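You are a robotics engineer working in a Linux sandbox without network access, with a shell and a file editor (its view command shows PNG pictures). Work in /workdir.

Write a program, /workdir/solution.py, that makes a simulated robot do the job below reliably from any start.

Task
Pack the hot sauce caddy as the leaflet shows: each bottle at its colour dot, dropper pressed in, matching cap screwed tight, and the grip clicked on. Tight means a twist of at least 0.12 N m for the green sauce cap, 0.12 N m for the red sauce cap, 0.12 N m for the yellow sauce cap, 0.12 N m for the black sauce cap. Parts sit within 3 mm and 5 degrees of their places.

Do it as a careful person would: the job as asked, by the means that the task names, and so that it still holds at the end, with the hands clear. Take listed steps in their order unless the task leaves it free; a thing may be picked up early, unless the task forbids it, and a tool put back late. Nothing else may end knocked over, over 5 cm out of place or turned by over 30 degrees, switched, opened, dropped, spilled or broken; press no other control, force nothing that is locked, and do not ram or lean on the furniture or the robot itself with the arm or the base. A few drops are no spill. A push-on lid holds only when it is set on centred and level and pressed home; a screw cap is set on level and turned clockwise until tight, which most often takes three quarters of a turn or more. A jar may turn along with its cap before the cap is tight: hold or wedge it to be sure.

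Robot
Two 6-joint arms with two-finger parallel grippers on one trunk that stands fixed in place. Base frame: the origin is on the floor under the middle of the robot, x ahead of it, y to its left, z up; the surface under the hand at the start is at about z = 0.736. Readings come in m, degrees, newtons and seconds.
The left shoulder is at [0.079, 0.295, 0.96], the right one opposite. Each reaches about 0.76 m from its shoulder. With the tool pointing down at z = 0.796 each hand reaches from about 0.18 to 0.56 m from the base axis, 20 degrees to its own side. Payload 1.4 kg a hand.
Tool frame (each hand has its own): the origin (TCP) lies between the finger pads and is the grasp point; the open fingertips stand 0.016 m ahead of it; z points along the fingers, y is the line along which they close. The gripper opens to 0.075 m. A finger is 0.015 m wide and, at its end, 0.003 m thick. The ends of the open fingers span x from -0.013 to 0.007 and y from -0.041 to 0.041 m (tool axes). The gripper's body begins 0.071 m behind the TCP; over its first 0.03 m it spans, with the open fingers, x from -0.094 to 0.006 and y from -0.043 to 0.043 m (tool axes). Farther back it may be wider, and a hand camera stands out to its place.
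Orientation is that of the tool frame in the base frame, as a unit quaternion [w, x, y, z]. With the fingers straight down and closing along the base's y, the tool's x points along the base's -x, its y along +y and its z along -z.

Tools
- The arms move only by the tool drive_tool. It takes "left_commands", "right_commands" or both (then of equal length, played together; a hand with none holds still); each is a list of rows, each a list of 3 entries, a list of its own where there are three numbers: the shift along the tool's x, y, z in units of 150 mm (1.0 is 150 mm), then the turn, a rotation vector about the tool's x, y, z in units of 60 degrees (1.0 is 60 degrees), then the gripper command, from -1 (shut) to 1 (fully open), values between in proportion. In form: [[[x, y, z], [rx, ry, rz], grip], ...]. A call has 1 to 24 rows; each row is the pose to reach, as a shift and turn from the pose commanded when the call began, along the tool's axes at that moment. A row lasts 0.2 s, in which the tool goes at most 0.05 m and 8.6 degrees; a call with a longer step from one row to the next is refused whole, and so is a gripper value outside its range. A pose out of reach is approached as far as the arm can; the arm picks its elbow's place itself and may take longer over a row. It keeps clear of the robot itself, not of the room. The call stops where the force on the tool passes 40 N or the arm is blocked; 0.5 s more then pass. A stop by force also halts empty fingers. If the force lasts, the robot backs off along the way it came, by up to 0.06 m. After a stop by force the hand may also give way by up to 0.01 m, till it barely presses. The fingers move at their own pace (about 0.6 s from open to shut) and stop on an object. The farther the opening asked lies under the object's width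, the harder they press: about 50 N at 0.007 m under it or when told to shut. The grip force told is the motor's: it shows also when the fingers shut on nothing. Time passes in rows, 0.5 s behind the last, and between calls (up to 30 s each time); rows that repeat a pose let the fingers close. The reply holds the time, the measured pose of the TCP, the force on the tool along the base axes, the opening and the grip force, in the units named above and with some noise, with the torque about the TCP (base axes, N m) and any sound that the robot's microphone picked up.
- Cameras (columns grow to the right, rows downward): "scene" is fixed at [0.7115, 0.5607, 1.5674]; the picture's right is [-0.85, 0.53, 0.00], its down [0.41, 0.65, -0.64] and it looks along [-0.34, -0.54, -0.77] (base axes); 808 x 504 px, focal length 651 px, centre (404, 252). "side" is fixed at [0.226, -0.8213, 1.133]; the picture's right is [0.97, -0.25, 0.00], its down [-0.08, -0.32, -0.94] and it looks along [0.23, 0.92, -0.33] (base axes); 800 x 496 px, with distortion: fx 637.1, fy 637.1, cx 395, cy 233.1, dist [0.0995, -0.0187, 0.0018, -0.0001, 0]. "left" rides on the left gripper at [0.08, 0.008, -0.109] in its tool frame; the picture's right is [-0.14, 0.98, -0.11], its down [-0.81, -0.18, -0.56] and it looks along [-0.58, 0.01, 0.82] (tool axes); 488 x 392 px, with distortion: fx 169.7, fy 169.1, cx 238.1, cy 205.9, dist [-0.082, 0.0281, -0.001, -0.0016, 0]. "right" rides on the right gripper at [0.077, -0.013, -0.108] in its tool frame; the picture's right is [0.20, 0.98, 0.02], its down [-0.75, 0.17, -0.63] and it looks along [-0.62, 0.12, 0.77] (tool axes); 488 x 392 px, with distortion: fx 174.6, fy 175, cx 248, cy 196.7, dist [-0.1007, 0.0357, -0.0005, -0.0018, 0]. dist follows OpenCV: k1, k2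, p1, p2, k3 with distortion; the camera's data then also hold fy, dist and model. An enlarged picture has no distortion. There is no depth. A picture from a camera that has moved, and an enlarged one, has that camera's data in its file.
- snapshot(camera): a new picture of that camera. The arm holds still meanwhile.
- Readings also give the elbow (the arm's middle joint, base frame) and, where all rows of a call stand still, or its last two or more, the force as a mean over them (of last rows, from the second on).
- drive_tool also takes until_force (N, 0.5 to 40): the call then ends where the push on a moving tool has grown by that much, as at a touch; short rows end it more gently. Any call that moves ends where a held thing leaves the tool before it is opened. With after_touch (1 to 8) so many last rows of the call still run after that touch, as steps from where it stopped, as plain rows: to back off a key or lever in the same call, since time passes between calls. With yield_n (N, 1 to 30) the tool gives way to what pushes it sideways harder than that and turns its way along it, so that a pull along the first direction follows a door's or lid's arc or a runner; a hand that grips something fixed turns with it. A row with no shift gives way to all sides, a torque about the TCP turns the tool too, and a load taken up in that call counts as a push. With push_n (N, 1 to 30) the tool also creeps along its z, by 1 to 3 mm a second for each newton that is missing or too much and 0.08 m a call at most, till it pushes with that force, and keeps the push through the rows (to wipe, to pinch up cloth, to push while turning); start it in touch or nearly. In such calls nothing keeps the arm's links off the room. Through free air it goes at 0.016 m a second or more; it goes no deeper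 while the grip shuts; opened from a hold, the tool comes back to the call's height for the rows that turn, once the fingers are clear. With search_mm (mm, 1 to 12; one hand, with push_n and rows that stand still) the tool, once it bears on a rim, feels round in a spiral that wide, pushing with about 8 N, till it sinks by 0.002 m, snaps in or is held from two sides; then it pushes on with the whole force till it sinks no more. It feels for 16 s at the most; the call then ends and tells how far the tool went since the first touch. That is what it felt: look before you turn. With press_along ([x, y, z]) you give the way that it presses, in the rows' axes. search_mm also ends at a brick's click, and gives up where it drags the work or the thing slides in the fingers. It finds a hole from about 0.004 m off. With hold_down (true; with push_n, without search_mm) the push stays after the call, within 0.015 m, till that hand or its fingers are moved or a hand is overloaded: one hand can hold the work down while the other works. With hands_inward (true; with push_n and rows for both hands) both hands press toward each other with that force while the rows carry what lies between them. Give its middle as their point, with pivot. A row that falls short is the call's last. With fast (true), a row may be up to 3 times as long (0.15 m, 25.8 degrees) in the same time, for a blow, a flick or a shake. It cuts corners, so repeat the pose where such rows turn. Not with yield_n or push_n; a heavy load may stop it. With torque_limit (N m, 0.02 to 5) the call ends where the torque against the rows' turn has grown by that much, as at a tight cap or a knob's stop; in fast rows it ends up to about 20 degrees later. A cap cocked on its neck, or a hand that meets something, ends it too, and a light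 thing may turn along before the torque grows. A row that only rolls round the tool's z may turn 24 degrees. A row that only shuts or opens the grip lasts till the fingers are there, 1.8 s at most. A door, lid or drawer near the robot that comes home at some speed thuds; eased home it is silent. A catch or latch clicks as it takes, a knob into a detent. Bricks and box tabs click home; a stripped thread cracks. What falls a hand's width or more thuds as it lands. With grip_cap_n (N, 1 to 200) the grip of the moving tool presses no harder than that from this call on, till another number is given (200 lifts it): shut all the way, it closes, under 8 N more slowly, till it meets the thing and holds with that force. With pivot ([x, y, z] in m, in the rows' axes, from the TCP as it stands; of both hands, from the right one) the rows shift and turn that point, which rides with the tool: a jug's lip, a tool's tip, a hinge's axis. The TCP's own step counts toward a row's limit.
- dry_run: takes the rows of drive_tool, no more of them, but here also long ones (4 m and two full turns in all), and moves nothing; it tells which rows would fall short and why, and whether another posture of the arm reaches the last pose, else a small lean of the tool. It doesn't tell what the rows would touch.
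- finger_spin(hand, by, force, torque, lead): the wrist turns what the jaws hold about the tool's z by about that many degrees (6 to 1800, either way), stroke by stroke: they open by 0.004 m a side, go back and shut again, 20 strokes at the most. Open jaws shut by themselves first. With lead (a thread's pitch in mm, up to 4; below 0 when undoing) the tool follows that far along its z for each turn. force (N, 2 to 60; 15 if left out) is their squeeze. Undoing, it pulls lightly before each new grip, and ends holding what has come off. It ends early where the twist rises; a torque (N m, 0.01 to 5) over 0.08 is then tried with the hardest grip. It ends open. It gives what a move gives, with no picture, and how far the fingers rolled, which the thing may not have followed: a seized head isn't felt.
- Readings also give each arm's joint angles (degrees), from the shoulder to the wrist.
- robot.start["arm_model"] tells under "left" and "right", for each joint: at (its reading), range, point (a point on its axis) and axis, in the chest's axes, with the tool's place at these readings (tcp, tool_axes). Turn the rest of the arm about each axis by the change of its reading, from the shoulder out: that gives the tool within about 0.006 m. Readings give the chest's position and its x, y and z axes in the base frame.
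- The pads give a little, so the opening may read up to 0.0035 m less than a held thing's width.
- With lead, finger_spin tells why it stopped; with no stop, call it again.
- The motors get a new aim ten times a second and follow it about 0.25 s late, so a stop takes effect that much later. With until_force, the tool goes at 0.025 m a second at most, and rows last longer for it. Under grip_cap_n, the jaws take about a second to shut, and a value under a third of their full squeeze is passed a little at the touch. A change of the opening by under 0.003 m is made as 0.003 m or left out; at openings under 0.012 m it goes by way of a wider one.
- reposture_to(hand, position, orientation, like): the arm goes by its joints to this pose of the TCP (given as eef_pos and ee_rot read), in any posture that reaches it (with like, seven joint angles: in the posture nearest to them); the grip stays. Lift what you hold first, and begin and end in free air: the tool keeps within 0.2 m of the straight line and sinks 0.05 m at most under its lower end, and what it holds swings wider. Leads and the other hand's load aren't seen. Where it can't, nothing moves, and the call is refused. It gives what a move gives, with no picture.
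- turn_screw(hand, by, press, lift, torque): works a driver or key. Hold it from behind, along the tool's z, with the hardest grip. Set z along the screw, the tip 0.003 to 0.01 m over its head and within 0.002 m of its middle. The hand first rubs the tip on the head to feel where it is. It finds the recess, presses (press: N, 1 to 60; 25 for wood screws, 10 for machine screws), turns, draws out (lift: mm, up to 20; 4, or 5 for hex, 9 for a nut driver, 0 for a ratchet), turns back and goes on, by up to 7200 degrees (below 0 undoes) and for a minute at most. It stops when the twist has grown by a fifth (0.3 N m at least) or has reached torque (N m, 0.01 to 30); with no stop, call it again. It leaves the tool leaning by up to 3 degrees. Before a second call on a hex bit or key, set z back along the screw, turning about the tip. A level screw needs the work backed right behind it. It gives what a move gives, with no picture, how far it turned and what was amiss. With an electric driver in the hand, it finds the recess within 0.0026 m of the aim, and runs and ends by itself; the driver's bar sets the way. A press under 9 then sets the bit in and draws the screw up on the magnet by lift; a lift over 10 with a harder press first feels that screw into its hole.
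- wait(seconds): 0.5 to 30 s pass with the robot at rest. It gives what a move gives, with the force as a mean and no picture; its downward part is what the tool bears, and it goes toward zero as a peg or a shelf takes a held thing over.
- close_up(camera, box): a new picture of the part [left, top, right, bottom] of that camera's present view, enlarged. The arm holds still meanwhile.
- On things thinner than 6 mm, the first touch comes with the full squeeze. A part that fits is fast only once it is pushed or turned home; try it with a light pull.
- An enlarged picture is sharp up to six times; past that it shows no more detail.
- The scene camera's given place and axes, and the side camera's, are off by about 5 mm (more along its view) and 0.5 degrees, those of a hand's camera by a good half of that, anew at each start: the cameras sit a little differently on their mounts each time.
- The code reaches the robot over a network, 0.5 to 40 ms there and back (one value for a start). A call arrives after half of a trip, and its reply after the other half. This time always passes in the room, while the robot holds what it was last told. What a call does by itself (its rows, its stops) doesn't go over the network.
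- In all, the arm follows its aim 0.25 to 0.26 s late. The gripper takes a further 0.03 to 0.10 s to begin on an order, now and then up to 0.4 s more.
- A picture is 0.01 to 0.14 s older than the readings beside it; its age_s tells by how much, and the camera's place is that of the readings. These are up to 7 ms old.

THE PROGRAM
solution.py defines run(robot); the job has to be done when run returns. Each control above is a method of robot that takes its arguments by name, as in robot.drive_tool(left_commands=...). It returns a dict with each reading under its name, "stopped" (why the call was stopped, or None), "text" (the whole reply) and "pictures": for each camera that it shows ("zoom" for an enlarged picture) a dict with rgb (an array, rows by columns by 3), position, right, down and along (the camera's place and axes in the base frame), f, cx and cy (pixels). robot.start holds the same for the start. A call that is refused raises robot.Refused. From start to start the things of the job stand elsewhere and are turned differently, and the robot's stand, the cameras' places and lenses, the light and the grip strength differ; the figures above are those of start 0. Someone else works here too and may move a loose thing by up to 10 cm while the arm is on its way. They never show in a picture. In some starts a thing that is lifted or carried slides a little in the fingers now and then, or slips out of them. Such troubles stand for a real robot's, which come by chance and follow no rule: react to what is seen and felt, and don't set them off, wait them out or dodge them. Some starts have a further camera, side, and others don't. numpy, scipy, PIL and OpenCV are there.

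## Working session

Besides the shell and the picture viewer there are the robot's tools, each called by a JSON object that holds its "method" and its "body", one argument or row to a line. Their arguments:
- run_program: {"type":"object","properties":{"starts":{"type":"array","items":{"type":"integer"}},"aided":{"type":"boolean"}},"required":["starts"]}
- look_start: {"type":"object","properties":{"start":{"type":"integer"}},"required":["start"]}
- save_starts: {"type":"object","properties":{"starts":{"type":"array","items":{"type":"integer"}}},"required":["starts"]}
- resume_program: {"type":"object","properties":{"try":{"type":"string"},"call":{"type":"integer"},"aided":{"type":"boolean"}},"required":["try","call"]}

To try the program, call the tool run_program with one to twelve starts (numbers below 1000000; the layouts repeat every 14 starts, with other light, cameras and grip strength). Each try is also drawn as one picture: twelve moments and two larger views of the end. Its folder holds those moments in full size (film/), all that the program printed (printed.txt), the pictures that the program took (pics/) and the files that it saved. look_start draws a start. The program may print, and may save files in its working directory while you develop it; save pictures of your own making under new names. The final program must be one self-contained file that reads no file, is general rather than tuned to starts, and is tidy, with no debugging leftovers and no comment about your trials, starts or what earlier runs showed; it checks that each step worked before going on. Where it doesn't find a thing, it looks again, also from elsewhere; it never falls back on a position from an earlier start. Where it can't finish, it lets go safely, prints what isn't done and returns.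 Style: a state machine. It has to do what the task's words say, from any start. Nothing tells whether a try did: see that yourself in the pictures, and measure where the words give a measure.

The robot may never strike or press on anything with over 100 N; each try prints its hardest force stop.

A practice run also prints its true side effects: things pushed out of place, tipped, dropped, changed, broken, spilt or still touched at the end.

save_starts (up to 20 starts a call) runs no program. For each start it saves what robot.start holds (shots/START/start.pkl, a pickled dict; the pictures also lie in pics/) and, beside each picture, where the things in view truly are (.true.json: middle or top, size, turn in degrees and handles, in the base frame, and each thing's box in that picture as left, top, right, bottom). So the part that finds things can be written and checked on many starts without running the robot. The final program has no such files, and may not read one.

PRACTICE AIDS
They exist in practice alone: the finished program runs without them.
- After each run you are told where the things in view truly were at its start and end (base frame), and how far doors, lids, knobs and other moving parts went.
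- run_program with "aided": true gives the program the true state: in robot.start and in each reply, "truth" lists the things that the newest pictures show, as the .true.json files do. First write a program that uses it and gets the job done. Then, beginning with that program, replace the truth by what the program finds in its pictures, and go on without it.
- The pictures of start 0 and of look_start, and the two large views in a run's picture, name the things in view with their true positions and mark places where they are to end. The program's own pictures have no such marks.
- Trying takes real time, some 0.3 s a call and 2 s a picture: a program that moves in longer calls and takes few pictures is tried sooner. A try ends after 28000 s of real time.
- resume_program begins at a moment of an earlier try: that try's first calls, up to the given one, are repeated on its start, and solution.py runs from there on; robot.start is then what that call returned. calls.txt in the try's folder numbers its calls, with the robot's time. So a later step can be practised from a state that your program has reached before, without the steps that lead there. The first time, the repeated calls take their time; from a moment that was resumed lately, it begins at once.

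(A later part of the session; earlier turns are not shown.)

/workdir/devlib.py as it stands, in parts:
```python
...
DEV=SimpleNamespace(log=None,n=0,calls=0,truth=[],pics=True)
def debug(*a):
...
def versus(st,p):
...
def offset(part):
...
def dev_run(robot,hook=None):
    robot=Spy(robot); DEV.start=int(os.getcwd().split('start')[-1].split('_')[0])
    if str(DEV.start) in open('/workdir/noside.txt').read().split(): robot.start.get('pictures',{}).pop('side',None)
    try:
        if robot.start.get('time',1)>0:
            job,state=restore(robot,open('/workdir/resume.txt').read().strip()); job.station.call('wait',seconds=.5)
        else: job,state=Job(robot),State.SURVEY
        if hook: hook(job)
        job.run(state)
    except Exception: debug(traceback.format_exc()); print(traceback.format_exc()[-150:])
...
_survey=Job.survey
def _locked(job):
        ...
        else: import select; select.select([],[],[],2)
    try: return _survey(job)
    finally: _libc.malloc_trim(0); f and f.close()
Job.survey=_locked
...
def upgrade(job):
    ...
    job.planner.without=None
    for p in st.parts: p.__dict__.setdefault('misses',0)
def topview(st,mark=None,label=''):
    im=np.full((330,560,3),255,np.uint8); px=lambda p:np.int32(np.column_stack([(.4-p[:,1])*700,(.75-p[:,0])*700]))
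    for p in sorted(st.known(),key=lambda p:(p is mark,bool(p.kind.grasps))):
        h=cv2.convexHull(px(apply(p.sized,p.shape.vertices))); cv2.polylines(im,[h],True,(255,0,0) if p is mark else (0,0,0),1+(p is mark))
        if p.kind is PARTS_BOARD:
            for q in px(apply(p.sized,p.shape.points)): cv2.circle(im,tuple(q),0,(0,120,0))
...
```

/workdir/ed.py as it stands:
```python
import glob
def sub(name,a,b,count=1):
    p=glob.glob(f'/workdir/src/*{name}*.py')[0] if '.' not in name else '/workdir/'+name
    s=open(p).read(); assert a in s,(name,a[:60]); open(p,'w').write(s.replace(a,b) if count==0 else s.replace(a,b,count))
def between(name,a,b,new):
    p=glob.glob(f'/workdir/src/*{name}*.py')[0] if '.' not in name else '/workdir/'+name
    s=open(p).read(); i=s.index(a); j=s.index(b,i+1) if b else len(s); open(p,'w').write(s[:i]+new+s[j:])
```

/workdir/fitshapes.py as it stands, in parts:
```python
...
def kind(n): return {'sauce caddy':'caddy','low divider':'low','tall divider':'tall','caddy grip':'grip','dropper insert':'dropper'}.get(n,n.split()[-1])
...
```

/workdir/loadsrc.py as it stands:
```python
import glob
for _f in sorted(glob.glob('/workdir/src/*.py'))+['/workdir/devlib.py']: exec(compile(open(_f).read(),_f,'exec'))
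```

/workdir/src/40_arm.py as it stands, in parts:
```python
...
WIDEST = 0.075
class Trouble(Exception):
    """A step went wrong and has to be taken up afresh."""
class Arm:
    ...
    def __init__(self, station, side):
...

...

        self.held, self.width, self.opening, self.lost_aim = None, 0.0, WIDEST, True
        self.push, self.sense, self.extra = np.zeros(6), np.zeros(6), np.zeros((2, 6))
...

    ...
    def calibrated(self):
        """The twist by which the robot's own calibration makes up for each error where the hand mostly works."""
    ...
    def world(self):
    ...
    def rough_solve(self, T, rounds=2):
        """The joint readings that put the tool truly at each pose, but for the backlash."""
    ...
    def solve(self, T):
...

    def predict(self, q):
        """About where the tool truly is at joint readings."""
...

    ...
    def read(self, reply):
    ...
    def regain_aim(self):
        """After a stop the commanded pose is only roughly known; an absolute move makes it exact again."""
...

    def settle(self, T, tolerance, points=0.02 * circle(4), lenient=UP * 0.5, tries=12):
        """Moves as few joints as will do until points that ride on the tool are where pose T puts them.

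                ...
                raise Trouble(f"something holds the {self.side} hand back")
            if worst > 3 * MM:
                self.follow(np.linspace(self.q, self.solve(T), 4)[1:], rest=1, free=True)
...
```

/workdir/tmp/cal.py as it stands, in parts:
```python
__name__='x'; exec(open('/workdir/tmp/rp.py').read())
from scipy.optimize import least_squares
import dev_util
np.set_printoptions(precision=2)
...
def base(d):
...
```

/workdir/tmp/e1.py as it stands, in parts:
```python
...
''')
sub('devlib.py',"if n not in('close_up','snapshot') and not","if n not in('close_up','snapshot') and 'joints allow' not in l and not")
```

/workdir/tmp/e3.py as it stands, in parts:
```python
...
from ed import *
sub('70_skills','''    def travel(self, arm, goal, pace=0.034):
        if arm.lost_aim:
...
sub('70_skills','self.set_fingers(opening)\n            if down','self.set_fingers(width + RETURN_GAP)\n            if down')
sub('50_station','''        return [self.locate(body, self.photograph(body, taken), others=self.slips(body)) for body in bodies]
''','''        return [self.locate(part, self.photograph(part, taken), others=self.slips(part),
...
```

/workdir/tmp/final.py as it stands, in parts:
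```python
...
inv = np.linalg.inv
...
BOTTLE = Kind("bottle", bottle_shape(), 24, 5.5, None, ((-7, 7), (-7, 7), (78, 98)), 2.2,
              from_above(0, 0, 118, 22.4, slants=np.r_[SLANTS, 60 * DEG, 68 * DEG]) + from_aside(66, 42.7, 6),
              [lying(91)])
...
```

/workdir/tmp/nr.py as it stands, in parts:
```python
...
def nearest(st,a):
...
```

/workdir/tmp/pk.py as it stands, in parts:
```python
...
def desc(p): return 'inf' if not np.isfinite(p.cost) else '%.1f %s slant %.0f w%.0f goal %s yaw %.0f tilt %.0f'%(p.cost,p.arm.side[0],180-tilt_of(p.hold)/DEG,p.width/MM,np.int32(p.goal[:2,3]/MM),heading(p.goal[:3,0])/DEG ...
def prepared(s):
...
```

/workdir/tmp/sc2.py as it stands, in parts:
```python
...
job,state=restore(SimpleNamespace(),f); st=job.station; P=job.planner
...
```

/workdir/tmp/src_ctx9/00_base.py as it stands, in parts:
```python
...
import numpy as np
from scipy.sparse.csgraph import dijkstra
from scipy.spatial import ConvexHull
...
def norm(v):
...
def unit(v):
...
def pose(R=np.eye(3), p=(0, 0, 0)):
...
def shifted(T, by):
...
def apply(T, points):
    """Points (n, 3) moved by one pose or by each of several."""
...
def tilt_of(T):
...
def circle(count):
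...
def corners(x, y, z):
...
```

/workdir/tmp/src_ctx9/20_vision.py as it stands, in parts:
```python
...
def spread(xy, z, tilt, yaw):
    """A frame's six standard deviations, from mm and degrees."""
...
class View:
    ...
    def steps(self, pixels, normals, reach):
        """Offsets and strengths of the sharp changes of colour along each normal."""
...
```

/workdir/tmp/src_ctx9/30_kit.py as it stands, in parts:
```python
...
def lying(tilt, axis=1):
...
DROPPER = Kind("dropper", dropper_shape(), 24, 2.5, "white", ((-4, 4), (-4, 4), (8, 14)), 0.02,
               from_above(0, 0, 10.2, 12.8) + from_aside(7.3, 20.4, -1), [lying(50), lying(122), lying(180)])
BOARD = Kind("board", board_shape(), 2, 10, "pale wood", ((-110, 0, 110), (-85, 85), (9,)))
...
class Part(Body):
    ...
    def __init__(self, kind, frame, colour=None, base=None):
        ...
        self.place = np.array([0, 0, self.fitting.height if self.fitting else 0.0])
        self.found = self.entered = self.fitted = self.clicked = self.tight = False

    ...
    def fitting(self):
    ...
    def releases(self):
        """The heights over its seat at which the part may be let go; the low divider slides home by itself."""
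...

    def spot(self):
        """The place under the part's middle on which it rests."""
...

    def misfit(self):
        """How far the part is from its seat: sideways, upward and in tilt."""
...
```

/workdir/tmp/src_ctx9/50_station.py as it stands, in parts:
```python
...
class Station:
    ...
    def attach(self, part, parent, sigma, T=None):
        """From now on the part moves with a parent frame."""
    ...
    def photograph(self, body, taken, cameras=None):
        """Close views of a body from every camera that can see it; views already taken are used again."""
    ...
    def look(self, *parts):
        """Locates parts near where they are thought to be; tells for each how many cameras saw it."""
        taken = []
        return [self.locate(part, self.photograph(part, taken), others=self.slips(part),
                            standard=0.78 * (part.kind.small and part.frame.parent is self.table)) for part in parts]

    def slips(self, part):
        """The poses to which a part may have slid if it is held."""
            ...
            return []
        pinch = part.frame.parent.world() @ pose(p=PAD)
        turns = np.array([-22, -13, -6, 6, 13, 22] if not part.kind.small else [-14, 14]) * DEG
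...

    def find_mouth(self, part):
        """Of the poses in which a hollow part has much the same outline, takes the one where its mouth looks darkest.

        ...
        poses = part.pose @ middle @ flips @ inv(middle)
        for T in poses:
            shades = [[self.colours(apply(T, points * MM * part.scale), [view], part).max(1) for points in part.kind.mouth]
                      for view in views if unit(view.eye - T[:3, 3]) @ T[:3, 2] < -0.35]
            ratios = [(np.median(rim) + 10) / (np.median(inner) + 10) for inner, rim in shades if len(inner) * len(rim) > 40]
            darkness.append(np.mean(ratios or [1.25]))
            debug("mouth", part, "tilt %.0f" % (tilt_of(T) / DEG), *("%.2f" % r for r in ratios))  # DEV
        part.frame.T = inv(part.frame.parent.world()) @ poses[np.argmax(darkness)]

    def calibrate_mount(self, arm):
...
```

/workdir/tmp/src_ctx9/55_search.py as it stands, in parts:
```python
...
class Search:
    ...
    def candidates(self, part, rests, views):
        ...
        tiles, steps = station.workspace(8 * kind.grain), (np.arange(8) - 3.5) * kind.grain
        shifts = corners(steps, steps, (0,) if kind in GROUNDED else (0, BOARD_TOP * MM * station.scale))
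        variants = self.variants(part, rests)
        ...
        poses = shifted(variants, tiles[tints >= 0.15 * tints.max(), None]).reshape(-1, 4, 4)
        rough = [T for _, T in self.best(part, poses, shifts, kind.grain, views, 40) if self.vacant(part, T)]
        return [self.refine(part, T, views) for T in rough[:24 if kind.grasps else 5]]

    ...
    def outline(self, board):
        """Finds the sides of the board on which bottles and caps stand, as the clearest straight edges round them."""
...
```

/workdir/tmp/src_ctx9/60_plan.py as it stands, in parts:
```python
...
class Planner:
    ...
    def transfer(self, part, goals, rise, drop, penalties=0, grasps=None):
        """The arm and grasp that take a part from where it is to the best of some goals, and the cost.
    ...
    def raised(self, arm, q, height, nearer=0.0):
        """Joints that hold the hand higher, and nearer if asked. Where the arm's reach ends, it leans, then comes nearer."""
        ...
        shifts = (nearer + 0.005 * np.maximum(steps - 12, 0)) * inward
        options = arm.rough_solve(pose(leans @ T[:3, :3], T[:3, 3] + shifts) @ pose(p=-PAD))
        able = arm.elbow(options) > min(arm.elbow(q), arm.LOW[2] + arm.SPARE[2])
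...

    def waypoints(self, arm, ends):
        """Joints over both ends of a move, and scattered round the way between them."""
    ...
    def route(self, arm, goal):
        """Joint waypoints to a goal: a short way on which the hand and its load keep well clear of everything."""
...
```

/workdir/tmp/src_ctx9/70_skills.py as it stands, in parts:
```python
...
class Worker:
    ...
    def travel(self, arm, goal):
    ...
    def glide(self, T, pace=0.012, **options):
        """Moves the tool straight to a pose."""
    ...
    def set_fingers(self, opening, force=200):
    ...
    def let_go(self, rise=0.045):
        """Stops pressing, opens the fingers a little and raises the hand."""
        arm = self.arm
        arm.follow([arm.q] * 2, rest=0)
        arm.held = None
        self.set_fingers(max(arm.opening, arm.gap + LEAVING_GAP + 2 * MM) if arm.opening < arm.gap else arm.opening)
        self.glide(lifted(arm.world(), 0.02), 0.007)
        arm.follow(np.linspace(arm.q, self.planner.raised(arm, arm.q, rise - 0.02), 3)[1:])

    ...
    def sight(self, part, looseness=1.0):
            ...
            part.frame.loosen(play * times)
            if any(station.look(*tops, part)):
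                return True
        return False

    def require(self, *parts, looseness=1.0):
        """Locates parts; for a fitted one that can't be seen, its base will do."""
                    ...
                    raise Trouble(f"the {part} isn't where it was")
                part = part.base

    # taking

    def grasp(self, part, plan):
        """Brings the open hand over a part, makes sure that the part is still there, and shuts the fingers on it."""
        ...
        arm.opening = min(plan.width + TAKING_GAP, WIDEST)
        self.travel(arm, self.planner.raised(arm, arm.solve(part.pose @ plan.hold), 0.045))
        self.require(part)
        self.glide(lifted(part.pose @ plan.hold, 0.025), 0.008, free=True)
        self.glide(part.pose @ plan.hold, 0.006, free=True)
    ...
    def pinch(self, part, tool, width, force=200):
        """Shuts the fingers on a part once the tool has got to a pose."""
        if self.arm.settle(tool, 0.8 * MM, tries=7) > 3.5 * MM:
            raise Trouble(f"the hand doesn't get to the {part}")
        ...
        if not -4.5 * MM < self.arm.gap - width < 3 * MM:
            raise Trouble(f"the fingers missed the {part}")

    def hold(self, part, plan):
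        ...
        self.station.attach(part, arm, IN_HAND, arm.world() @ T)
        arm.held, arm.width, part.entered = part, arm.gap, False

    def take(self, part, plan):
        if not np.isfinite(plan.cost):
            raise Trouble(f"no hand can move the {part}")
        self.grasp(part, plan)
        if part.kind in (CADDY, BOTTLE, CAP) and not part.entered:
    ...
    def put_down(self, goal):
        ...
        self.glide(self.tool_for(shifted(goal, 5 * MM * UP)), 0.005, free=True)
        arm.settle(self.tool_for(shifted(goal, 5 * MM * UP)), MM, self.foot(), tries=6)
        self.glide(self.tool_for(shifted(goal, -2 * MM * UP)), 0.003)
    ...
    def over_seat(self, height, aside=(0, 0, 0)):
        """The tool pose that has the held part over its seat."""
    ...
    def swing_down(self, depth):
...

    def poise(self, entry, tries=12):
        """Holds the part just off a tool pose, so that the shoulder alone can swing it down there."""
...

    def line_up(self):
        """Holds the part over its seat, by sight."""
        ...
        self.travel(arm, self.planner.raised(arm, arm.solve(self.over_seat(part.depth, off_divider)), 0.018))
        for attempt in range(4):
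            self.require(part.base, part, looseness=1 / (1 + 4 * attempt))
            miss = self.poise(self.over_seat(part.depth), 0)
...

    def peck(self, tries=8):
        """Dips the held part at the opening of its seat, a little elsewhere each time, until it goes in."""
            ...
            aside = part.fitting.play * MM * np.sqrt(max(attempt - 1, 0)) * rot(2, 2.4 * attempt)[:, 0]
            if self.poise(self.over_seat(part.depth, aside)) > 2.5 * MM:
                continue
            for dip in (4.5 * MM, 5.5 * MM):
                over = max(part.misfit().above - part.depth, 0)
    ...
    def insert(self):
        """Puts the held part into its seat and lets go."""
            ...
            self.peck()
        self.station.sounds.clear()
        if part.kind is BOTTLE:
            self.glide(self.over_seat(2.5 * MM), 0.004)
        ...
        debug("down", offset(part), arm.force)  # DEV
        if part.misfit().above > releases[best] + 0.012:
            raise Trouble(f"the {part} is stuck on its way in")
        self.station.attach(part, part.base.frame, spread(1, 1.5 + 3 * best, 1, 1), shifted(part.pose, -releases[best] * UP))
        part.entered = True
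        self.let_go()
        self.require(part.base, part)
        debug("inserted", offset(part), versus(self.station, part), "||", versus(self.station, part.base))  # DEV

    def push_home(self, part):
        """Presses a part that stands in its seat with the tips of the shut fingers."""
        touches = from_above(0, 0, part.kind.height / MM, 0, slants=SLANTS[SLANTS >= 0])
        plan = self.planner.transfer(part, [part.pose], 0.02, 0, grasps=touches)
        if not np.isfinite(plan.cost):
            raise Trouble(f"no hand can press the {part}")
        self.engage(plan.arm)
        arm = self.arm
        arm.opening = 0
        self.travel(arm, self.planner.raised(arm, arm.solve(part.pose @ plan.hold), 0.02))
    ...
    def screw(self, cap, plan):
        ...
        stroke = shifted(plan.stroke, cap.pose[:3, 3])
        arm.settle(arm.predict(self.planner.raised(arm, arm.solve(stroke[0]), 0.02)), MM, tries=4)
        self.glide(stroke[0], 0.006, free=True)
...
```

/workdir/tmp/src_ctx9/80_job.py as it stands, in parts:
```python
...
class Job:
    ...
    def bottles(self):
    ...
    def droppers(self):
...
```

```bash
cd /workdir && cat > tmp/e10.py <<'E'
import sys; sys.path.insert(0,'/workdir')
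from ed import *
sub('00_base','from scipy.sparse','from scipy.optimize import least_squares\nfrom scipy.sparse')
# 1 raised
sub('40_arm','''    def predict(self, q):''','''    def nearest(self, T):
        """The joints within their limits that bring the fingers nearest to where a tool pose has them."""
        q, limits, points = self.rough_solve(T), (self.LOW + DEG, self.HIGH - DEG), PAD + 0.04 * circle(4)
        if np.array_equal(q, np.clip(q, *limits)):
            return q
        return least_squares(lambda q: apply(self.predict(q) - T, points).ravel(), np.clip(q, *limits),
                             bounds=limits, method="dogbox", max_nfev=5).x

    def predict(self, q):''')
between('60_plan','''        options = arm.rough_solve(pose(leans''','''    def waypoints''','''        options = pose(leans @ T[:3, :3], T[:3, 3] + shifts) @ pose(p=-PAD)
        _, _, elbow, wrist, _, _ = arm.rough_solve(options).T
        able = (elbow > min(q[2], arm.LOW[2] + arm.SPARE[2])) & ((wrist < arm.HIGH[3] - DEG) | (steps[:, 0] >= 12))
        return arm.nearest(options[able.argmax()])

''')
# 2 let_go
sub('40_arm','self.held, self.width, self.opening, self.lost_aim = None, 0.0, WIDEST, True','self.held, self.width, self.opening, self.ajar, self.lost_aim = None, 0.0, WIDEST, 0.0, True')
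sub('70_skills','''        arm.held = None
        self.set_fingers(max(arm.opening, arm.gap + LEAVING_GAP + 2 * MM) if arm.opening < arm.gap else arm.opening)
''','''        self.set_fingers(max(arm.opening, arm.ajar))
        arm.held, arm.ajar = None, 0.0
''')
between('70_skills','''        if self.arm.settle(tool, 0.8''','''            raise Trouble(f"the fingers missed''','''        arm = self.arm
        arm.settle(tool, 0.8 * MM)
        arm.ajar = arm.opening
        self.set_fingers(0, force)
        if abs(arm.gap + 0.5 * MM - width) > 3 * MM:
''')
sub('70_skills','arm.held, arm.width, part.entered = part, arm.gap, False','arm.held, arm.width, arm.ajar, part.entered = part, arm.gap, arm.gap + LEAVING_GAP + 2 * MM, False')
# 3 settle
between('40_arm','    def settle(','''            if worst > 3 * MM:''','''    def settle(self, T, tolerance, points=0.02 * circle(4), lenient=UP * 0.5, patience=5):
        """Moves as few joints as will do until points that ride on the tool are where pose T puts them.

        The longer the vector lenient, the less a miss along it counts. After some tries the tolerance grows.
        """
        weights = np.eye(3) - np.outer(lenient, lenient)
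        for attempt in itertools.count():
            here = apply(self.world(), points)
            miss = (apply(T, points) - here) @ weights
            worst, allowed = norm(miss).max(), tolerance * 1.3 ** max(attempt - patience, 0)
            trail = [*trail, worst / MM] if attempt else [worst / MM]  # DEV
            debug("  settle", np.array(trail)) if attempt and (worst < allowed or allowed > 3.5 * MM) else 0  # DEV
            if worst < allowed:
                return
            if allowed > 3.5 * MM:
                raise Trouble(f"something holds the {self.side} hand back")
            if attempt == 4 and worst > 2 * MM:
                self.regain_aim()
''')
sub('70_skills','MM, self.foot(), tries=6)','MM, self.foot())',0)
sub('70_skills','MM, tries=4)','MM, patience=2)',0)
between('70_skills','    def poise(','    def line_up','''    def poise(self, entry, looseness=1):
        """Holds the part just off a tool pose, so that the shoulder alone can swing it down there."""
        arm, foot = self.arm, self.foot()
        q = arm.rough_solve(entry, 5)
        above = arm.predict(q - self.swing_down(2.5 * MM))
        way = unit((apply(above, foot) - apply(arm.predict(q), foot)).mean(0))
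        arm.settle(above, looseness * arm.held.fitting.play * MM, foot, 0.8 * way, patience=8)

''')
between('70_skills','''        for attempt in range(4):
            self.require(part.base, part''','    def peck','''        self.require(part.base, part)
        self.glide(self.over_seat(part.depth + 0.009), 0.004, free=True)
        self.poise(self.over_seat(part.depth))
        for looseness in (0.2, 0.1, 0.1):
            self.require(part.base, part, looseness=looseness)
            debug("line_up", offset(part), versus(self.station, part), "||", versus(self.station, part.base))  # DEV
            seen_at = arm.q
            self.poise(self.over_seat(part.depth), 2)
            if np.array_equal(arm.q, seen_at):
                break

''')
sub('70_skills','''            if self.poise(self.over_seat(part.depth, aside)) > 2.5 * MM:
                continue
''','''            self.poise(self.over_seat(part.depth, aside))
''')
# 4
sub('70_skills','''            if any(station.look(*tops, part)):
                return True
''','''            seen = station.look(*tops, part)
            if seen[0] or seen[-1] > sum(top.kind is CAP for top in tops):
                return True
''')
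sub('70_skills','''        if part.misfit().above > releases[best] + 0.012:
            raise Trouble(f"the {part} is stuck on its way in")
        self.station.attach(part, part.base.frame, spread(1, 1.5 + 3 * best, 1, 1), shifted(part.pose, -releases[best] * UP))
''','''        above = part.misfit().above
        if above > releases[best] + 0.012:
            raise Trouble(f"the {part} is stuck on its way in")
        sunk = shifted(part.pose, -min(above, releases[best]) * UP)
        self.station.attach(part, part.base.frame, spread(1.3, 2.5 + 3 * best, 1, 1), sunk)
''')
# 5
sub('30_kit','[lying(50), lying(122), lying(180)])','[lying(50), lying(122)])')
sub('30_kit','''    def spot(self):''','''    def flips(self):
        """The part's pose, and those turned over in which it has much the same outline."""
        middle = pose(p=self.shape.centre * self.scale)
        return self.pose @ middle @ pose(rot(0, np.arange(0, 360, 180 if self.kind.round else 90) * DEG)) @ inv(middle)

    def spot(self):''')
between('50_station','    def slips(','        pinch = part.frame','''    def rivals(self, part):
        """Other poses that a part may have: slid in the fingers, or for a dropper under a hand, the other way up."""
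        if part.frame.parent not in self.arms:
            close = min(norm(arm.world()[:3, 3] - part.centre) for arm in self.arms) < 0.1
            return part.flips()[1:] if part.kind is DROPPER and close and not part.entered else []
''')
sub('50_station','others=self.slips(part)','others=self.rivals(part)')
between('50_station','''        """Of the poses in which a hollow''','''        for T in poses:
            shades''','''        """Turns a hollow part so that its mouth is where it looks darkest.

        A mouth that no camera faces counts as somewhat darker than its rim.
        """
        views, poses, darkness = self.photograph(part, []), part.flips(), []
''')
sub('50_station','ratios or [1.25]','ratios or [1.45]')
sub('70_skills','''        self.travel(arm, self.planner.raised(arm, arm.solve(part.pose @ plan.hold), 0.045))
        self.require(part)
''','''        planned = part.pose
        self.travel(arm, self.planner.raised(arm, arm.solve(planned @ plan.hold), 0.045))
        self.require(part)
        if tilt_of(inv(planned) @ part.pose) > 20 * DEG:
            raise Trouble(f"the {part} lies another way round")
''')
sub('70_skills','''        if not np.isfinite(plan.cost):
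            raise Trouble(f"no hand can move the {part}")''','''        if not np.isfinite(plan.cost):
            part.found = part.entered
            raise Trouble(f"no hand can move the {part} as it seems to lie")''')
sub('55_search','''        rough = [T for _, T in self.best''','''        poses = poses[poses[:, 0, 3] > 0.5 * (kind is LEAFLET)]
        rough = [T for _, T in self.best''')
sub('55_search','''        poses = poses[poses[:, 0, 3] > 0.5 * (kind is LEAFLET)]
''','')
sub('55_search','''        shifts = corners(steps, steps, (0,) if''','''        tiles = tiles[tiles[:, 0] > 0.5] if kind is LEAFLET else tiles
        shifts = corners(steps, steps, (0,) if''')
sub('devlib.py','''    for p in st.parts: p.__dict__.setdefault('misses',0)
''','''    for p in st.parts: p.__dict__.setdefault('misses',0)
    for a in st.arms:
        if not hasattr(a,'calibration'):
            a.calibration=a.calibrated(); a.errors=np.r_[0,.45*DEG,.3*DEG,a.errors[3:6],1,np.zeros(12)]; a.ajar=0; a._errors=None
            a.slots=slice(a.slots.start,a.slots.start+19)
''')
E
python tmp/e10.py && grep -h "mouth" runs/041_*/log.txt | awk '{$1="";print}' | grep -i grip | sort | uniq -c | sort -k5,5n | head -50; grep -n "errors" tmp/src_ctx9/40_arm.py | head; cat tmp/nr.py; cat tmp/pk.py; cat tmp/sc2.py
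```

```text
      6  mouth grip tilt 0
      4  mouth grip tilt 1
      1  mouth grip tilt 89
      1  mouth grip tilt 89 0.92
      1  mouth grip tilt 89 0.93
      1  mouth grip tilt 89 0.95 0.96
      1  mouth grip tilt 90 0.91
      1  mouth grip tilt 90 0.91 0.99
      1  mouth grip tilt 90 0.92
      1  mouth grip tilt 90 0.93
      1  mouth grip tilt 90 0.93 0.93
      1  mouth grip tilt 90 0.96 0.93
      1  mouth grip tilt 90 0.98
      2  mouth grip tilt 90 0.94
      3  mouth grip tilt 90
      1  mouth grip tilt 91
      1  mouth grip tilt 91 0.93
      1  mouth grip tilt 91 0.96
      1  mouth grip tilt 91 0.98
      1  mouth grip tilt 179 0.94 0.94
      1  mouth grip tilt 179 0.95 0.95 0.94
      1  mouth grip tilt 179 0.96 0.96 0.95
      1  mouth grip tilt 179 0.98 0.93 0.95
      1  mouth grip tilt 180 0.90 0.96 0.96 0.89
      1  mouth grip tilt 180 0.91 0.95 0.95
      1  mouth grip tilt 180 0.91 0.96 0.95
      1  mouth grip tilt 180 0.94 0.96 0.97
      1  mouth grip tilt 180 0.95 0.93 0.96 0.93
      1  mouth grip tilt 180 0.95 0.94 0.94 0.94
13:    """One arm: its kinematics, the errors of its readings, and how it is driven.
15:    The arm is also the frame of its tool. Its errors are six joint offsets, a shift, the sag of
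16:    four joints under gravity, and six small joint errors that fade as the arm moves on.
34:        self.errors = np.r_[np.zeros(9), np.array([1, 0.5, 3.3, 10]) * DEG, np.zeros(6)]
99:        return np.minimum(q[..., 2], self.joints_for(shifted(self.forward(q), self.slide @ self.errors))[..., 2])
119:        errors = self.errors + self.estimator.x[self.slots]
120:        if not np.array_equal(errors, self._errors):
121:            T = self.forward(self.q + self.bent @ errors - self.BACKLASH * self.sense)
122:            self._errors, self._world = errors, shifted(T, self.slide @ errors)
131:        self.errors = self.errors + self.estimator.x[self.slots]
import sys; A=sys.argv[1:]; sys.argv=sys.argv[:1]
exec(open('/workdir/tmp/pk.py').read())
def moves(run):
    h=open('/workdir/runs/%s/moves.pkl'%run,'rb'); M=[]
    while 1:
        try: M.append(pickle.load(h))
        except EOFError: return M
def at(run,call,gap=.033):
    f=[f for f in sorted(glob.glob('/workdir/runs/%s/ck/*'%run)) if int(f[-8:-4])<=call][-1]
    job,_=restore(SimpleNamespace(),f); st=job.station; M=moves(run)
    for a in st.arms: fake_read(a,[m for m in M if m['call']<=call and m['side']==a.side][-1]['q'],gap)
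    return job,st
def nearest(st,a):
    o=st.partner(a); N=['f0','f1','palm','cam','wrist']; out=[]
    for n,b in zip(N,a.hand_at(a.q,a.gap)):
        loc=b.shape.cloud(4*MM); p=apply(b.sized,loc)
        for m,c in list(zip(N,o.hand_at(o.q,o.gap)))+[(str(k),k) for k in st.known()]:
            l=apply(inv(c.sized),p); d=c.shape.distance(l); out.append((d.min()/MM,n,np.int32(loc[d.argmin()]/MM),m,np.int32(l[d.argmin()]/MM)))
    for r in sorted(out,key=lambda r:r[0])[:7]: print('%.1f'%r[0],*r[1:])
    print('elbow',elbow_room(a.spine(a.q),o.spine(o.q))/MM,'q',a.q/DEG,o.q/DEG)
if A:
    job,st=at(A[0],int(A[1])); nearest(st,st.arms[A[2]=='r'])
exec(open('/workdir/loadsrc.py').read())
os.chdir('/workdir/tmp')
def desc(p): return 'inf' if not np.isfinite(p.cost) else '%.1f %s slant %.0f w%.0f goal %s yaw %.0f tilt %.0f'%(p.cost,p.arm.side[0],180-tilt_of(p.hold)/DEG,p.width/MM,np.int32(p.goal[:2,3]/MM),heading(p.goal[:3,0])/DEG,tilt_of(p.goal)/DEG)
def prepared(s):
    job,_=restore(SimpleNamespace(),'/workdir/tmp/d%d/ck/0000.pkl'%s); st=job.station; P=job.planner; P.without=None
    b=P.berthing(); st.spots.append(st.caddy.spot()); st.attach(st.caddy,st.table,spread(1,0,0,1),st.table.world()@b.goal); job.b=b; st.allows=lambda *a:True
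    return job,st,P
if __name__=='__main__':
  for s in map(int,sys.argv[1:]):
    job,st,P=prepared(s); t0=time.time()
    d=st.tall.shape.distance(apply(inv(st.tall.sized)@st.low.sized,LOW_DIVIDER.cloud)).min()*st.scale
    a=P.transfer(st.low,[st.low.seat],.024,.052); b=Planner(st,st.tall).transfer(st.low,[st.low.seat],.024,.052)
    print(s,'berth',desc(job.b),'| d %.0f low %.1f without %.1f'%(d/MM,a.cost,b.cost),'| park',desc(P.staging(st.tall,[st.low,st.caddy])) if a.cost>b.cost+1 else '','%.0fs'%(time.time()-t0))
import sys; A=sys.argv[1:]; sys.argv=sys.argv[:1]
exec(open('/workdir/tmp/pk.py').read())
f=sorted(glob.glob('/workdir/runs/032_start9/ck/*'))[-2]
job,state=restore(SimpleNamespace(),f); st=job.station; P=job.planner
def build(x,y,yaw,scale):
    st.estimator.size=scale; z=np.zeros(6)
    st.caddy.frame.place(st.table,pose(rot(2,yaw*DEG),(x,y,0)),z)
    for b,c in zip(st.bottles,CELLS): b.place[:2]=np.multiply(c,(DOT_X,DOT_Y))
    for c in st.caps: c.place[2]=SCREWED_DOWN
    for p in [st.low,st.tall,*st.bottles,*st.droppers,*st.caps]: st.attach(p,p.base.frame,z,p.seat); p.found=p.entered=p.fitted=True
    for p in st.boards+[st.grip]: p.found=False
if __name__=='__main__' and not A:
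  G=[Grasp((d*np.sign(s),0,109),s*DEG,28.5) for d in(2,) for s in (-92,-84,-76,-68,-60,-52,68,76,84,90,96)]+[Grasp((d*np.sign(s),0,72),s*DEG,43) for d in(2,) for s in (-84,-76,-68,-60)]
  for x,y,yaw,scale in ((.389,.054,0,1.057),(.39,0,0,1),(.39,0,0,.93),(.43,0,0,1.05),(.39,0,20,1.05),(.35,0,0,1.05)):
    build(x,y,yaw,scale); print(x,y,yaw,scale)
    for cap,cell in zip(st.caps,CELLS):
        out=[]
        for g in G:
            SHOULDER_GRASPS[:]=[g]; p=P.screwing(cap); out.append('%s%2d'%(p.turner.side[0],5*len(p.stroke)-5) if p else ' - ')
        print('  ',cell,*out,flush=True)
```

```bash
cd /workdir && grep -H "mouth" runs/*/log.txt tmp/d*/log.txt 2>/dev/null | grep cap | grep -E "tilt (8[0-9]|9[0-9]) ?" | cut -c1-100 | head -40; grep -h "mouth black" runs/*/log.txt | grep -E "tilt 1[678]" | awk '{$1="";print}' | head -30
```

```text
runs/041_start15/log.txt:[2683] mouth black cap tilt 89 1.02
runs/041_start15/log.txt:[2683] mouth black cap tilt 91
runs/041_start19/log.txt:[67] mouth green cap tilt 90
runs/041_start19/log.txt:[67] mouth green cap tilt 90
runs/041_start27/log.txt:[1612] mouth black cap tilt 90
runs/041_start27/log.txt:[1612] mouth black cap tilt 90
runs/042_start19/log.txt:[81] mouth green cap tilt 90
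runs/042_start19/log.txt:[81] mouth green cap tilt 90
 mouth black cap tilt 180 0.84 1.35 1.34 1.48
 mouth black cap tilt 180 0.74 1.50 0.76
 mouth black cap tilt 180 0.57 1.68 1.05
 mouth black cap tilt 180 0.79 1.12 0.61 1.62
 mouth black cap tilt 180 0.54 1.62 1.12 1.33
 mouth black cap tilt 180 0.83 0.84 1.04
 mouth black cap tilt 180 0.50 1.31 0.87
 mouth black cap tilt 180 0.67 0.96 1.02
 mouth black cap tilt 180 0.87 1.03 0.68
 mouth black cap tilt 180 3.47
 mouth black cap tilt 180 0.56 1.70 1.11 1.15
 mouth black cap tilt 180 0.75 0.84 1.04 1.39
 mouth black cap tilt 180 0.66 0.93 1.02
```

```bash
cd /workdir && grep -H "mouth" runs/*/log.txt | grep -v black | grep -E " (1\.[2-9]|[2-9]\.)[0-9]" | cut -c1-100 | head; grep -n -E "green cap" runs/041_start19/log.txt | grep -v " fit " | head -20 | cut -c1-200;  grep -n -E "black cap" runs/041_start27/log.txt | grep -v " fit " | head -30 | cut -c1-200
```

```text
36:[61] candidate green cap 0.30 [361.8 236.8 750.6]
39:[67] mouth green cap tilt 90
40:[67] mouth green cap tilt 90
41:[67] found green cap [360.0 242.9 761.8] yaw 78.0 tilt 90.1 | true [358.0 242.0 760.0] yaw -93.0 tilt 90
950:[2082] fetch green cap direct 4.4 plan 4.4 left [-8.0  0.0 22.5] slant 60 goal [357.4 -25.4 144.9] [-0.0 -0.0  1.0]
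955:[2094] grasp green cap [359.2 243.3 760.6] yaw 86.4 tilt 90.0 | true [358.0 242.0 760.0] yaw -93.0 tilt 90 gap 28.2 of 29.3
957:[2098] held green cap [360.9 242.1 776.7] yaw 88.0 tilt 90.0 | true [360.0 242.0 776.0] yaw -93.0 tilt 90 [-0.1  0.5 -0.1] [ 0.1  0.0 -0.2]
962:[2108] line_up 8.28 green cap [358.4 -33.9 935.2] yaw 30.3 tilt 0.0 | true [357.0 -34.0 934.0] yaw 134.0 tilt 0 || green bottle [357.1 -25.5 826.9] yaw 0.1 tilt 0.4 | true [356.0 -26.0 826.0] yaw 
967:[2123] line_up 0.80 green cap [357.9 -26.4 920.7] yaw 30.3 tilt 1.0 | true [356.0 -27.0 919.0] yaw 134.0 tilt 1 || green bottle [357.2 -25.5 827.0] yaw 0.1 tilt 0.4 | true [356.0 -26.0 826.0] yaw 
975:[2141] inserted [-0.2  0.1 -1.5] t[0.0 0.1] green cap [357.3 -23.8 905.5] yaw 30.0 tilt 0.5 | true [356.0 -24.0 904.0] yaw 134.0 tilt 0 || green bottle [356.8 -23.9 827.1] yaw 0.1 tilt 0.5 | true 
976:[2141] judge green cap True [-0.2  0.1 -1.5] t[0.0 0.1]
982:[2145] screwing green cap left cost 6.7 slant 14 stroke 70
51:[76] candidate black cap 0.19 [ 692.2 -209.2  747.7]
54:[79] candidate black cap 0.18 [516.8 -12.7 742.7]
57:[82] mouth black cap tilt 111
58:[82] mouth black cap tilt 69
59:[82] found black cap [516.7 -12.1 753.2] yaw -154.8 tilt 110.6 | true [336.0 172.0 757.0] yaw -128.0 tilt 0
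712:[1485] fetch black cap direct inf plan 13.2 right [-7.2  0.0 10.3] slant 130 goal [334.4 161.1  14.8] [-1.0  0.0  0.0]
717:[1494] TROUBLE CAPS the black cap isn't where it was
731:[1551] candidate black cap 0.27 [336.8 256.3 741.4]
734:[1554] candidate black cap 0.20 [ 693.2 -210.7  743.9]
736:[1557] candidate black cap 0.19 [ 690.2 -175.7  743.9]
739:[1560] MISSING black cap [516.4 -12.4 751.5] yaw -154.8 tilt 111.0 | true [413.0  -8.0 883.0] yaw 177.0 tilt 0
741:[1560] TROUBLE CAPS the black cap isn't in sight
751:[1606] candidate black cap 0.27 [333.2 261.8 741.4]
754:[1612] mouth black cap tilt 90
755:[1612] mouth black cap tilt 90
756:[1612] found black cap [334.6 263.9 756.2] yaw 87.1 tilt 89.9 | true [331.0 264.0 756.0] yaw -76.0 tilt 90
758:[1612] fetch black cap direct 3.7 plan 3.7 left [-8.8  0.0 18.6] slant 80 goal [415.9  44.6 132.8] [0.0 0.0 1.0]
765:[1628] grasp black cap [334.5 263.1 756.8] yaw 99.1 tilt 89.9 | true [331.0 264.0 756.0] yaw -77.0 tilt 90 gap 26.0 of 26.8
767:[1632] held black cap [334.3 262.7 770.2] yaw 93.7 tilt 89.8 | true [331.0 263.0 770.0] yaw -79.0 tilt 90 [-0.1 -0.2  0.8] [ 0.4 -0.2  1.2]
772:[1640] line_up 12.86 black cap [418.3  55.4 914.7] yaw -58.8 tilt 2.5 | true [414.0  55.0 915.0] yaw -63.0 tilt 178 || black bottle [416.2  45.0 815.2] yaw -179.7 tilt 0.5 | true [412.0  45.0 816.
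778:[1659] line_up 3.17 black cap [419.2  44.5 908.7] yaw -59.6 tilt 1.4 | true [415.0  44.0 909.0] yaw -64.0 tilt 178 || black bottle [416.3  44.1 815.1] yaw -179.7 tilt 0.5 | true [413.0  44.0 816.0
784:[1677] line_up 3.18 black cap [419.6  43.4 908.7] yaw -59.7 tilt 1.8 | true [415.0  43.0 909.0] yaw -65.0 tilt 177 || black bottle [416.5  43.5 815.1] yaw -179.7 tilt 0.5 | true [413.0  43.0 816.0
790:[1695] line_up 3.75 black cap [420.4  42.2 909.0] yaw -59.7 tilt 2.1 | true [416.0  42.0 909.0] yaw -65.0 tilt 177 || black bottle [416.8  43.5 815.0] yaw -179.7 tilt 0.5 | true [414.0  43.0 816.0
809:[1812] TROUBLE CAPS the black cap doesn't enter its seat
815:[1827] mouth black cap tilt 0
816:[1827] mouth black cap tilt 180 3.47
825:[1852] put down black cap [324.9 268.7 755.8] yaw 179.8 tilt 89.9 | true [321.0 269.0 756.0] yaw -90.0 tilt 90
826:[1852] fetch black cap direct 5.1 plan 5.1 left [-8.7  0.0 19.3] slant 70 goal [418.3  42.6 132.4] [0.0 0.0 1.0]
831:[1865] grasp black cap [324.9 268.7 755.7] yaw 172.8 tilt 89.9 | true [321.0 270.0 756.0] yaw -90.0 tilt 90 gap 25.8 of 26.8
833:[1869] held black cap [318.3 269.8 769.1] yaw 167.7 tilt 88.5 | true [314.0 271.0 770.0] yaw -92.0 tilt 89 [-0.1  0.3 -0.2] [ 0.1 -0.2 -0.4]
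```

```bash
cd /workdir && cat > tmp/e11.py <<'E'
import sys; sys.path.insert(0,'/workdir')
from ed import *
sub('50_station','''        """Turns a hollow part so that its mouth is where it looks darkest.
''','''        """Takes a hollow part's mouth to be where it looks darkest; tells whether that turns the part over.
''')
sub('50_station','''        part.frame.T = inv(part.frame.parent.world()) @ poses[np.argmax(darkness)]
''','''        part.frame.T, part.unsure = inv(part.frame.parent.world()) @ poses[np.argmax(darkness)], not np.ptp(darkness)
        return np.argmax(darkness) > 0
''')
sub('30_kit','self.found = self.entered =','self.found = self.unsure = self.entered =')
sub('70_skills','''                part = part.base

''','''                part = part.base
            if part.unsure and self.station.find_mouth(part):
                raise Trouble(f"the {part} is the other way round")

''')
sub('70_skills','''        self.station.sounds.clear()
        if part.kind is BOTTLE:''','''        part.unsure = False
        self.station.sounds.clear()
        if part.kind is BOTTLE:''')
sub('devlib.py',"p.__dict__.setdefault('misses',0)","p.__dict__.setdefault('misses',0); p.__dict__.setdefault('unsure',False)")
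sub('devlib.py','''    try: return _survey(job)
''','''    try:
        first=not job.eyes; r=_survey(job)
        if first and str(getattr(DEV,'start','')) in open('/workdir/flip.txt').read().split():
            for c in job.station.caps:
                if c.unsure: c.frame.T=inv(c.frame.parent.world())@c.flips()[1]; debug('FLIPPED',c)
        return r
''')
E
python tmp/e11.py; echo 19 > flip.txt; cat tmp/sc3.py; cat solution.py; cat build.py
```

```text
import sys; B=sys.argv[1:]; sys.argv=[sys.argv[0],'x']
exec(open('/workdir/tmp/sc2.py').read())
if B[0]!='0': SHOULDER_GRASPS[:]=[Grasp((-2,0,float(B[0])),-s*DEG,28.5+(109-float(B[0]))*.72) for s in (84,80,75,68,60,52)]
for a in st.arms: a.errors[:9]=0
for yaw in (0,20,45):
  print('yaw',yaw)
  for x in (.31,.35,.39,.43,.47,.51):
    row=[]
    for y in ((0,.05,.1,.15) if not yaw else (-.1,-.05,0,.05,.1)):
        build(x,y,yaw,1.03); o=''
        for cap in st.caps:
            p=P.screwing(cap); o+='%d'%((5*len(p.stroke)-5)//10) if np.isfinite(p.cost) else '-'
        row.append(o)
    print(x,*row,flush=True)
print(time.process_time())
exec(open('/workdir/loadsrc.py').read())
def run(robot): dev_run(robot)
# python build.py [dev]  -> solution.py (final self-contained, or the dev loader)
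import glob,sys,shutil
if 'dev' in sys.argv: shutil.copy('/workdir/tmp/sol_dev.py','/workdir/solution.py'); sys.exit()
s=''.join(l for f in sorted(glob.glob('/workdir/src/*.py')) for l in open(f) if not l.rstrip().endswith('# DEV'))
compile(s,'solution.py','exec'); assert 'debug' not in s
open('/workdir/tmp/final.py','w').write(s)
if 'keep' not in sys.argv: open('/workdir/solution.py','w').write(s)
print(len(s.split('\n')),'lines')
```

```bash
cd /workdir && cat > tmp/t12.py <<'E'
import sys; sys.argv=sys.argv[:1]; exec(open('/workdir/tmp/pk.py').read())
for s in (0,10):
    job,st,P=prepared(s); print(desc(job.b))
    for p in [st.low,st.bottles[0],st.droppers[0]]:
        t=time.time(); d=P.transfer(p,[p.pose],.02,0); t1=time.time(); a=d.arm; q=P.raised(a,a.solve(p.pose@d.hold),.045); r=P.route(a,q); print(p,desc(d),len(r),'%.2f %.2f'%(t1-t,time.time()-t1))
E
python tmp/t12.py; rm -rf runs/03[0-9]_*/pics runs/04[0-2]_*/pics
```

```text
2.5 r slant 30 w7 goal [390   0] yaw 0 tilt 0
low divider 3.4 l slant 58 w6 goal [ 571 -197] yaw -75 tilt 0 1 0.23 0.11
green bottle 0.5 l slant 10 w21 goal [446 283] yaw -6 tilt 0 1 0.07 0.13
dropper 1.2 r slant 0 w12 goal [ 386 -284] yaw -0 tilt 0 1 0.19 0.12
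3.9 l slant 0 w8 goal [390  95] yaw 0 tilt 0
low divider 2.1 l slant 38 w6 goal [565 -67] yaw -70 tilt 0 1 0.23 0.09
green bottle 0.6 l slant 20 w22 goal [568 345] yaw -8 tilt 0 1 0.06 0.11
dropper 2.5 r slant 0 w13 goal [388 -21] yaw -4 tilt 1 1 0.66 0.12
```

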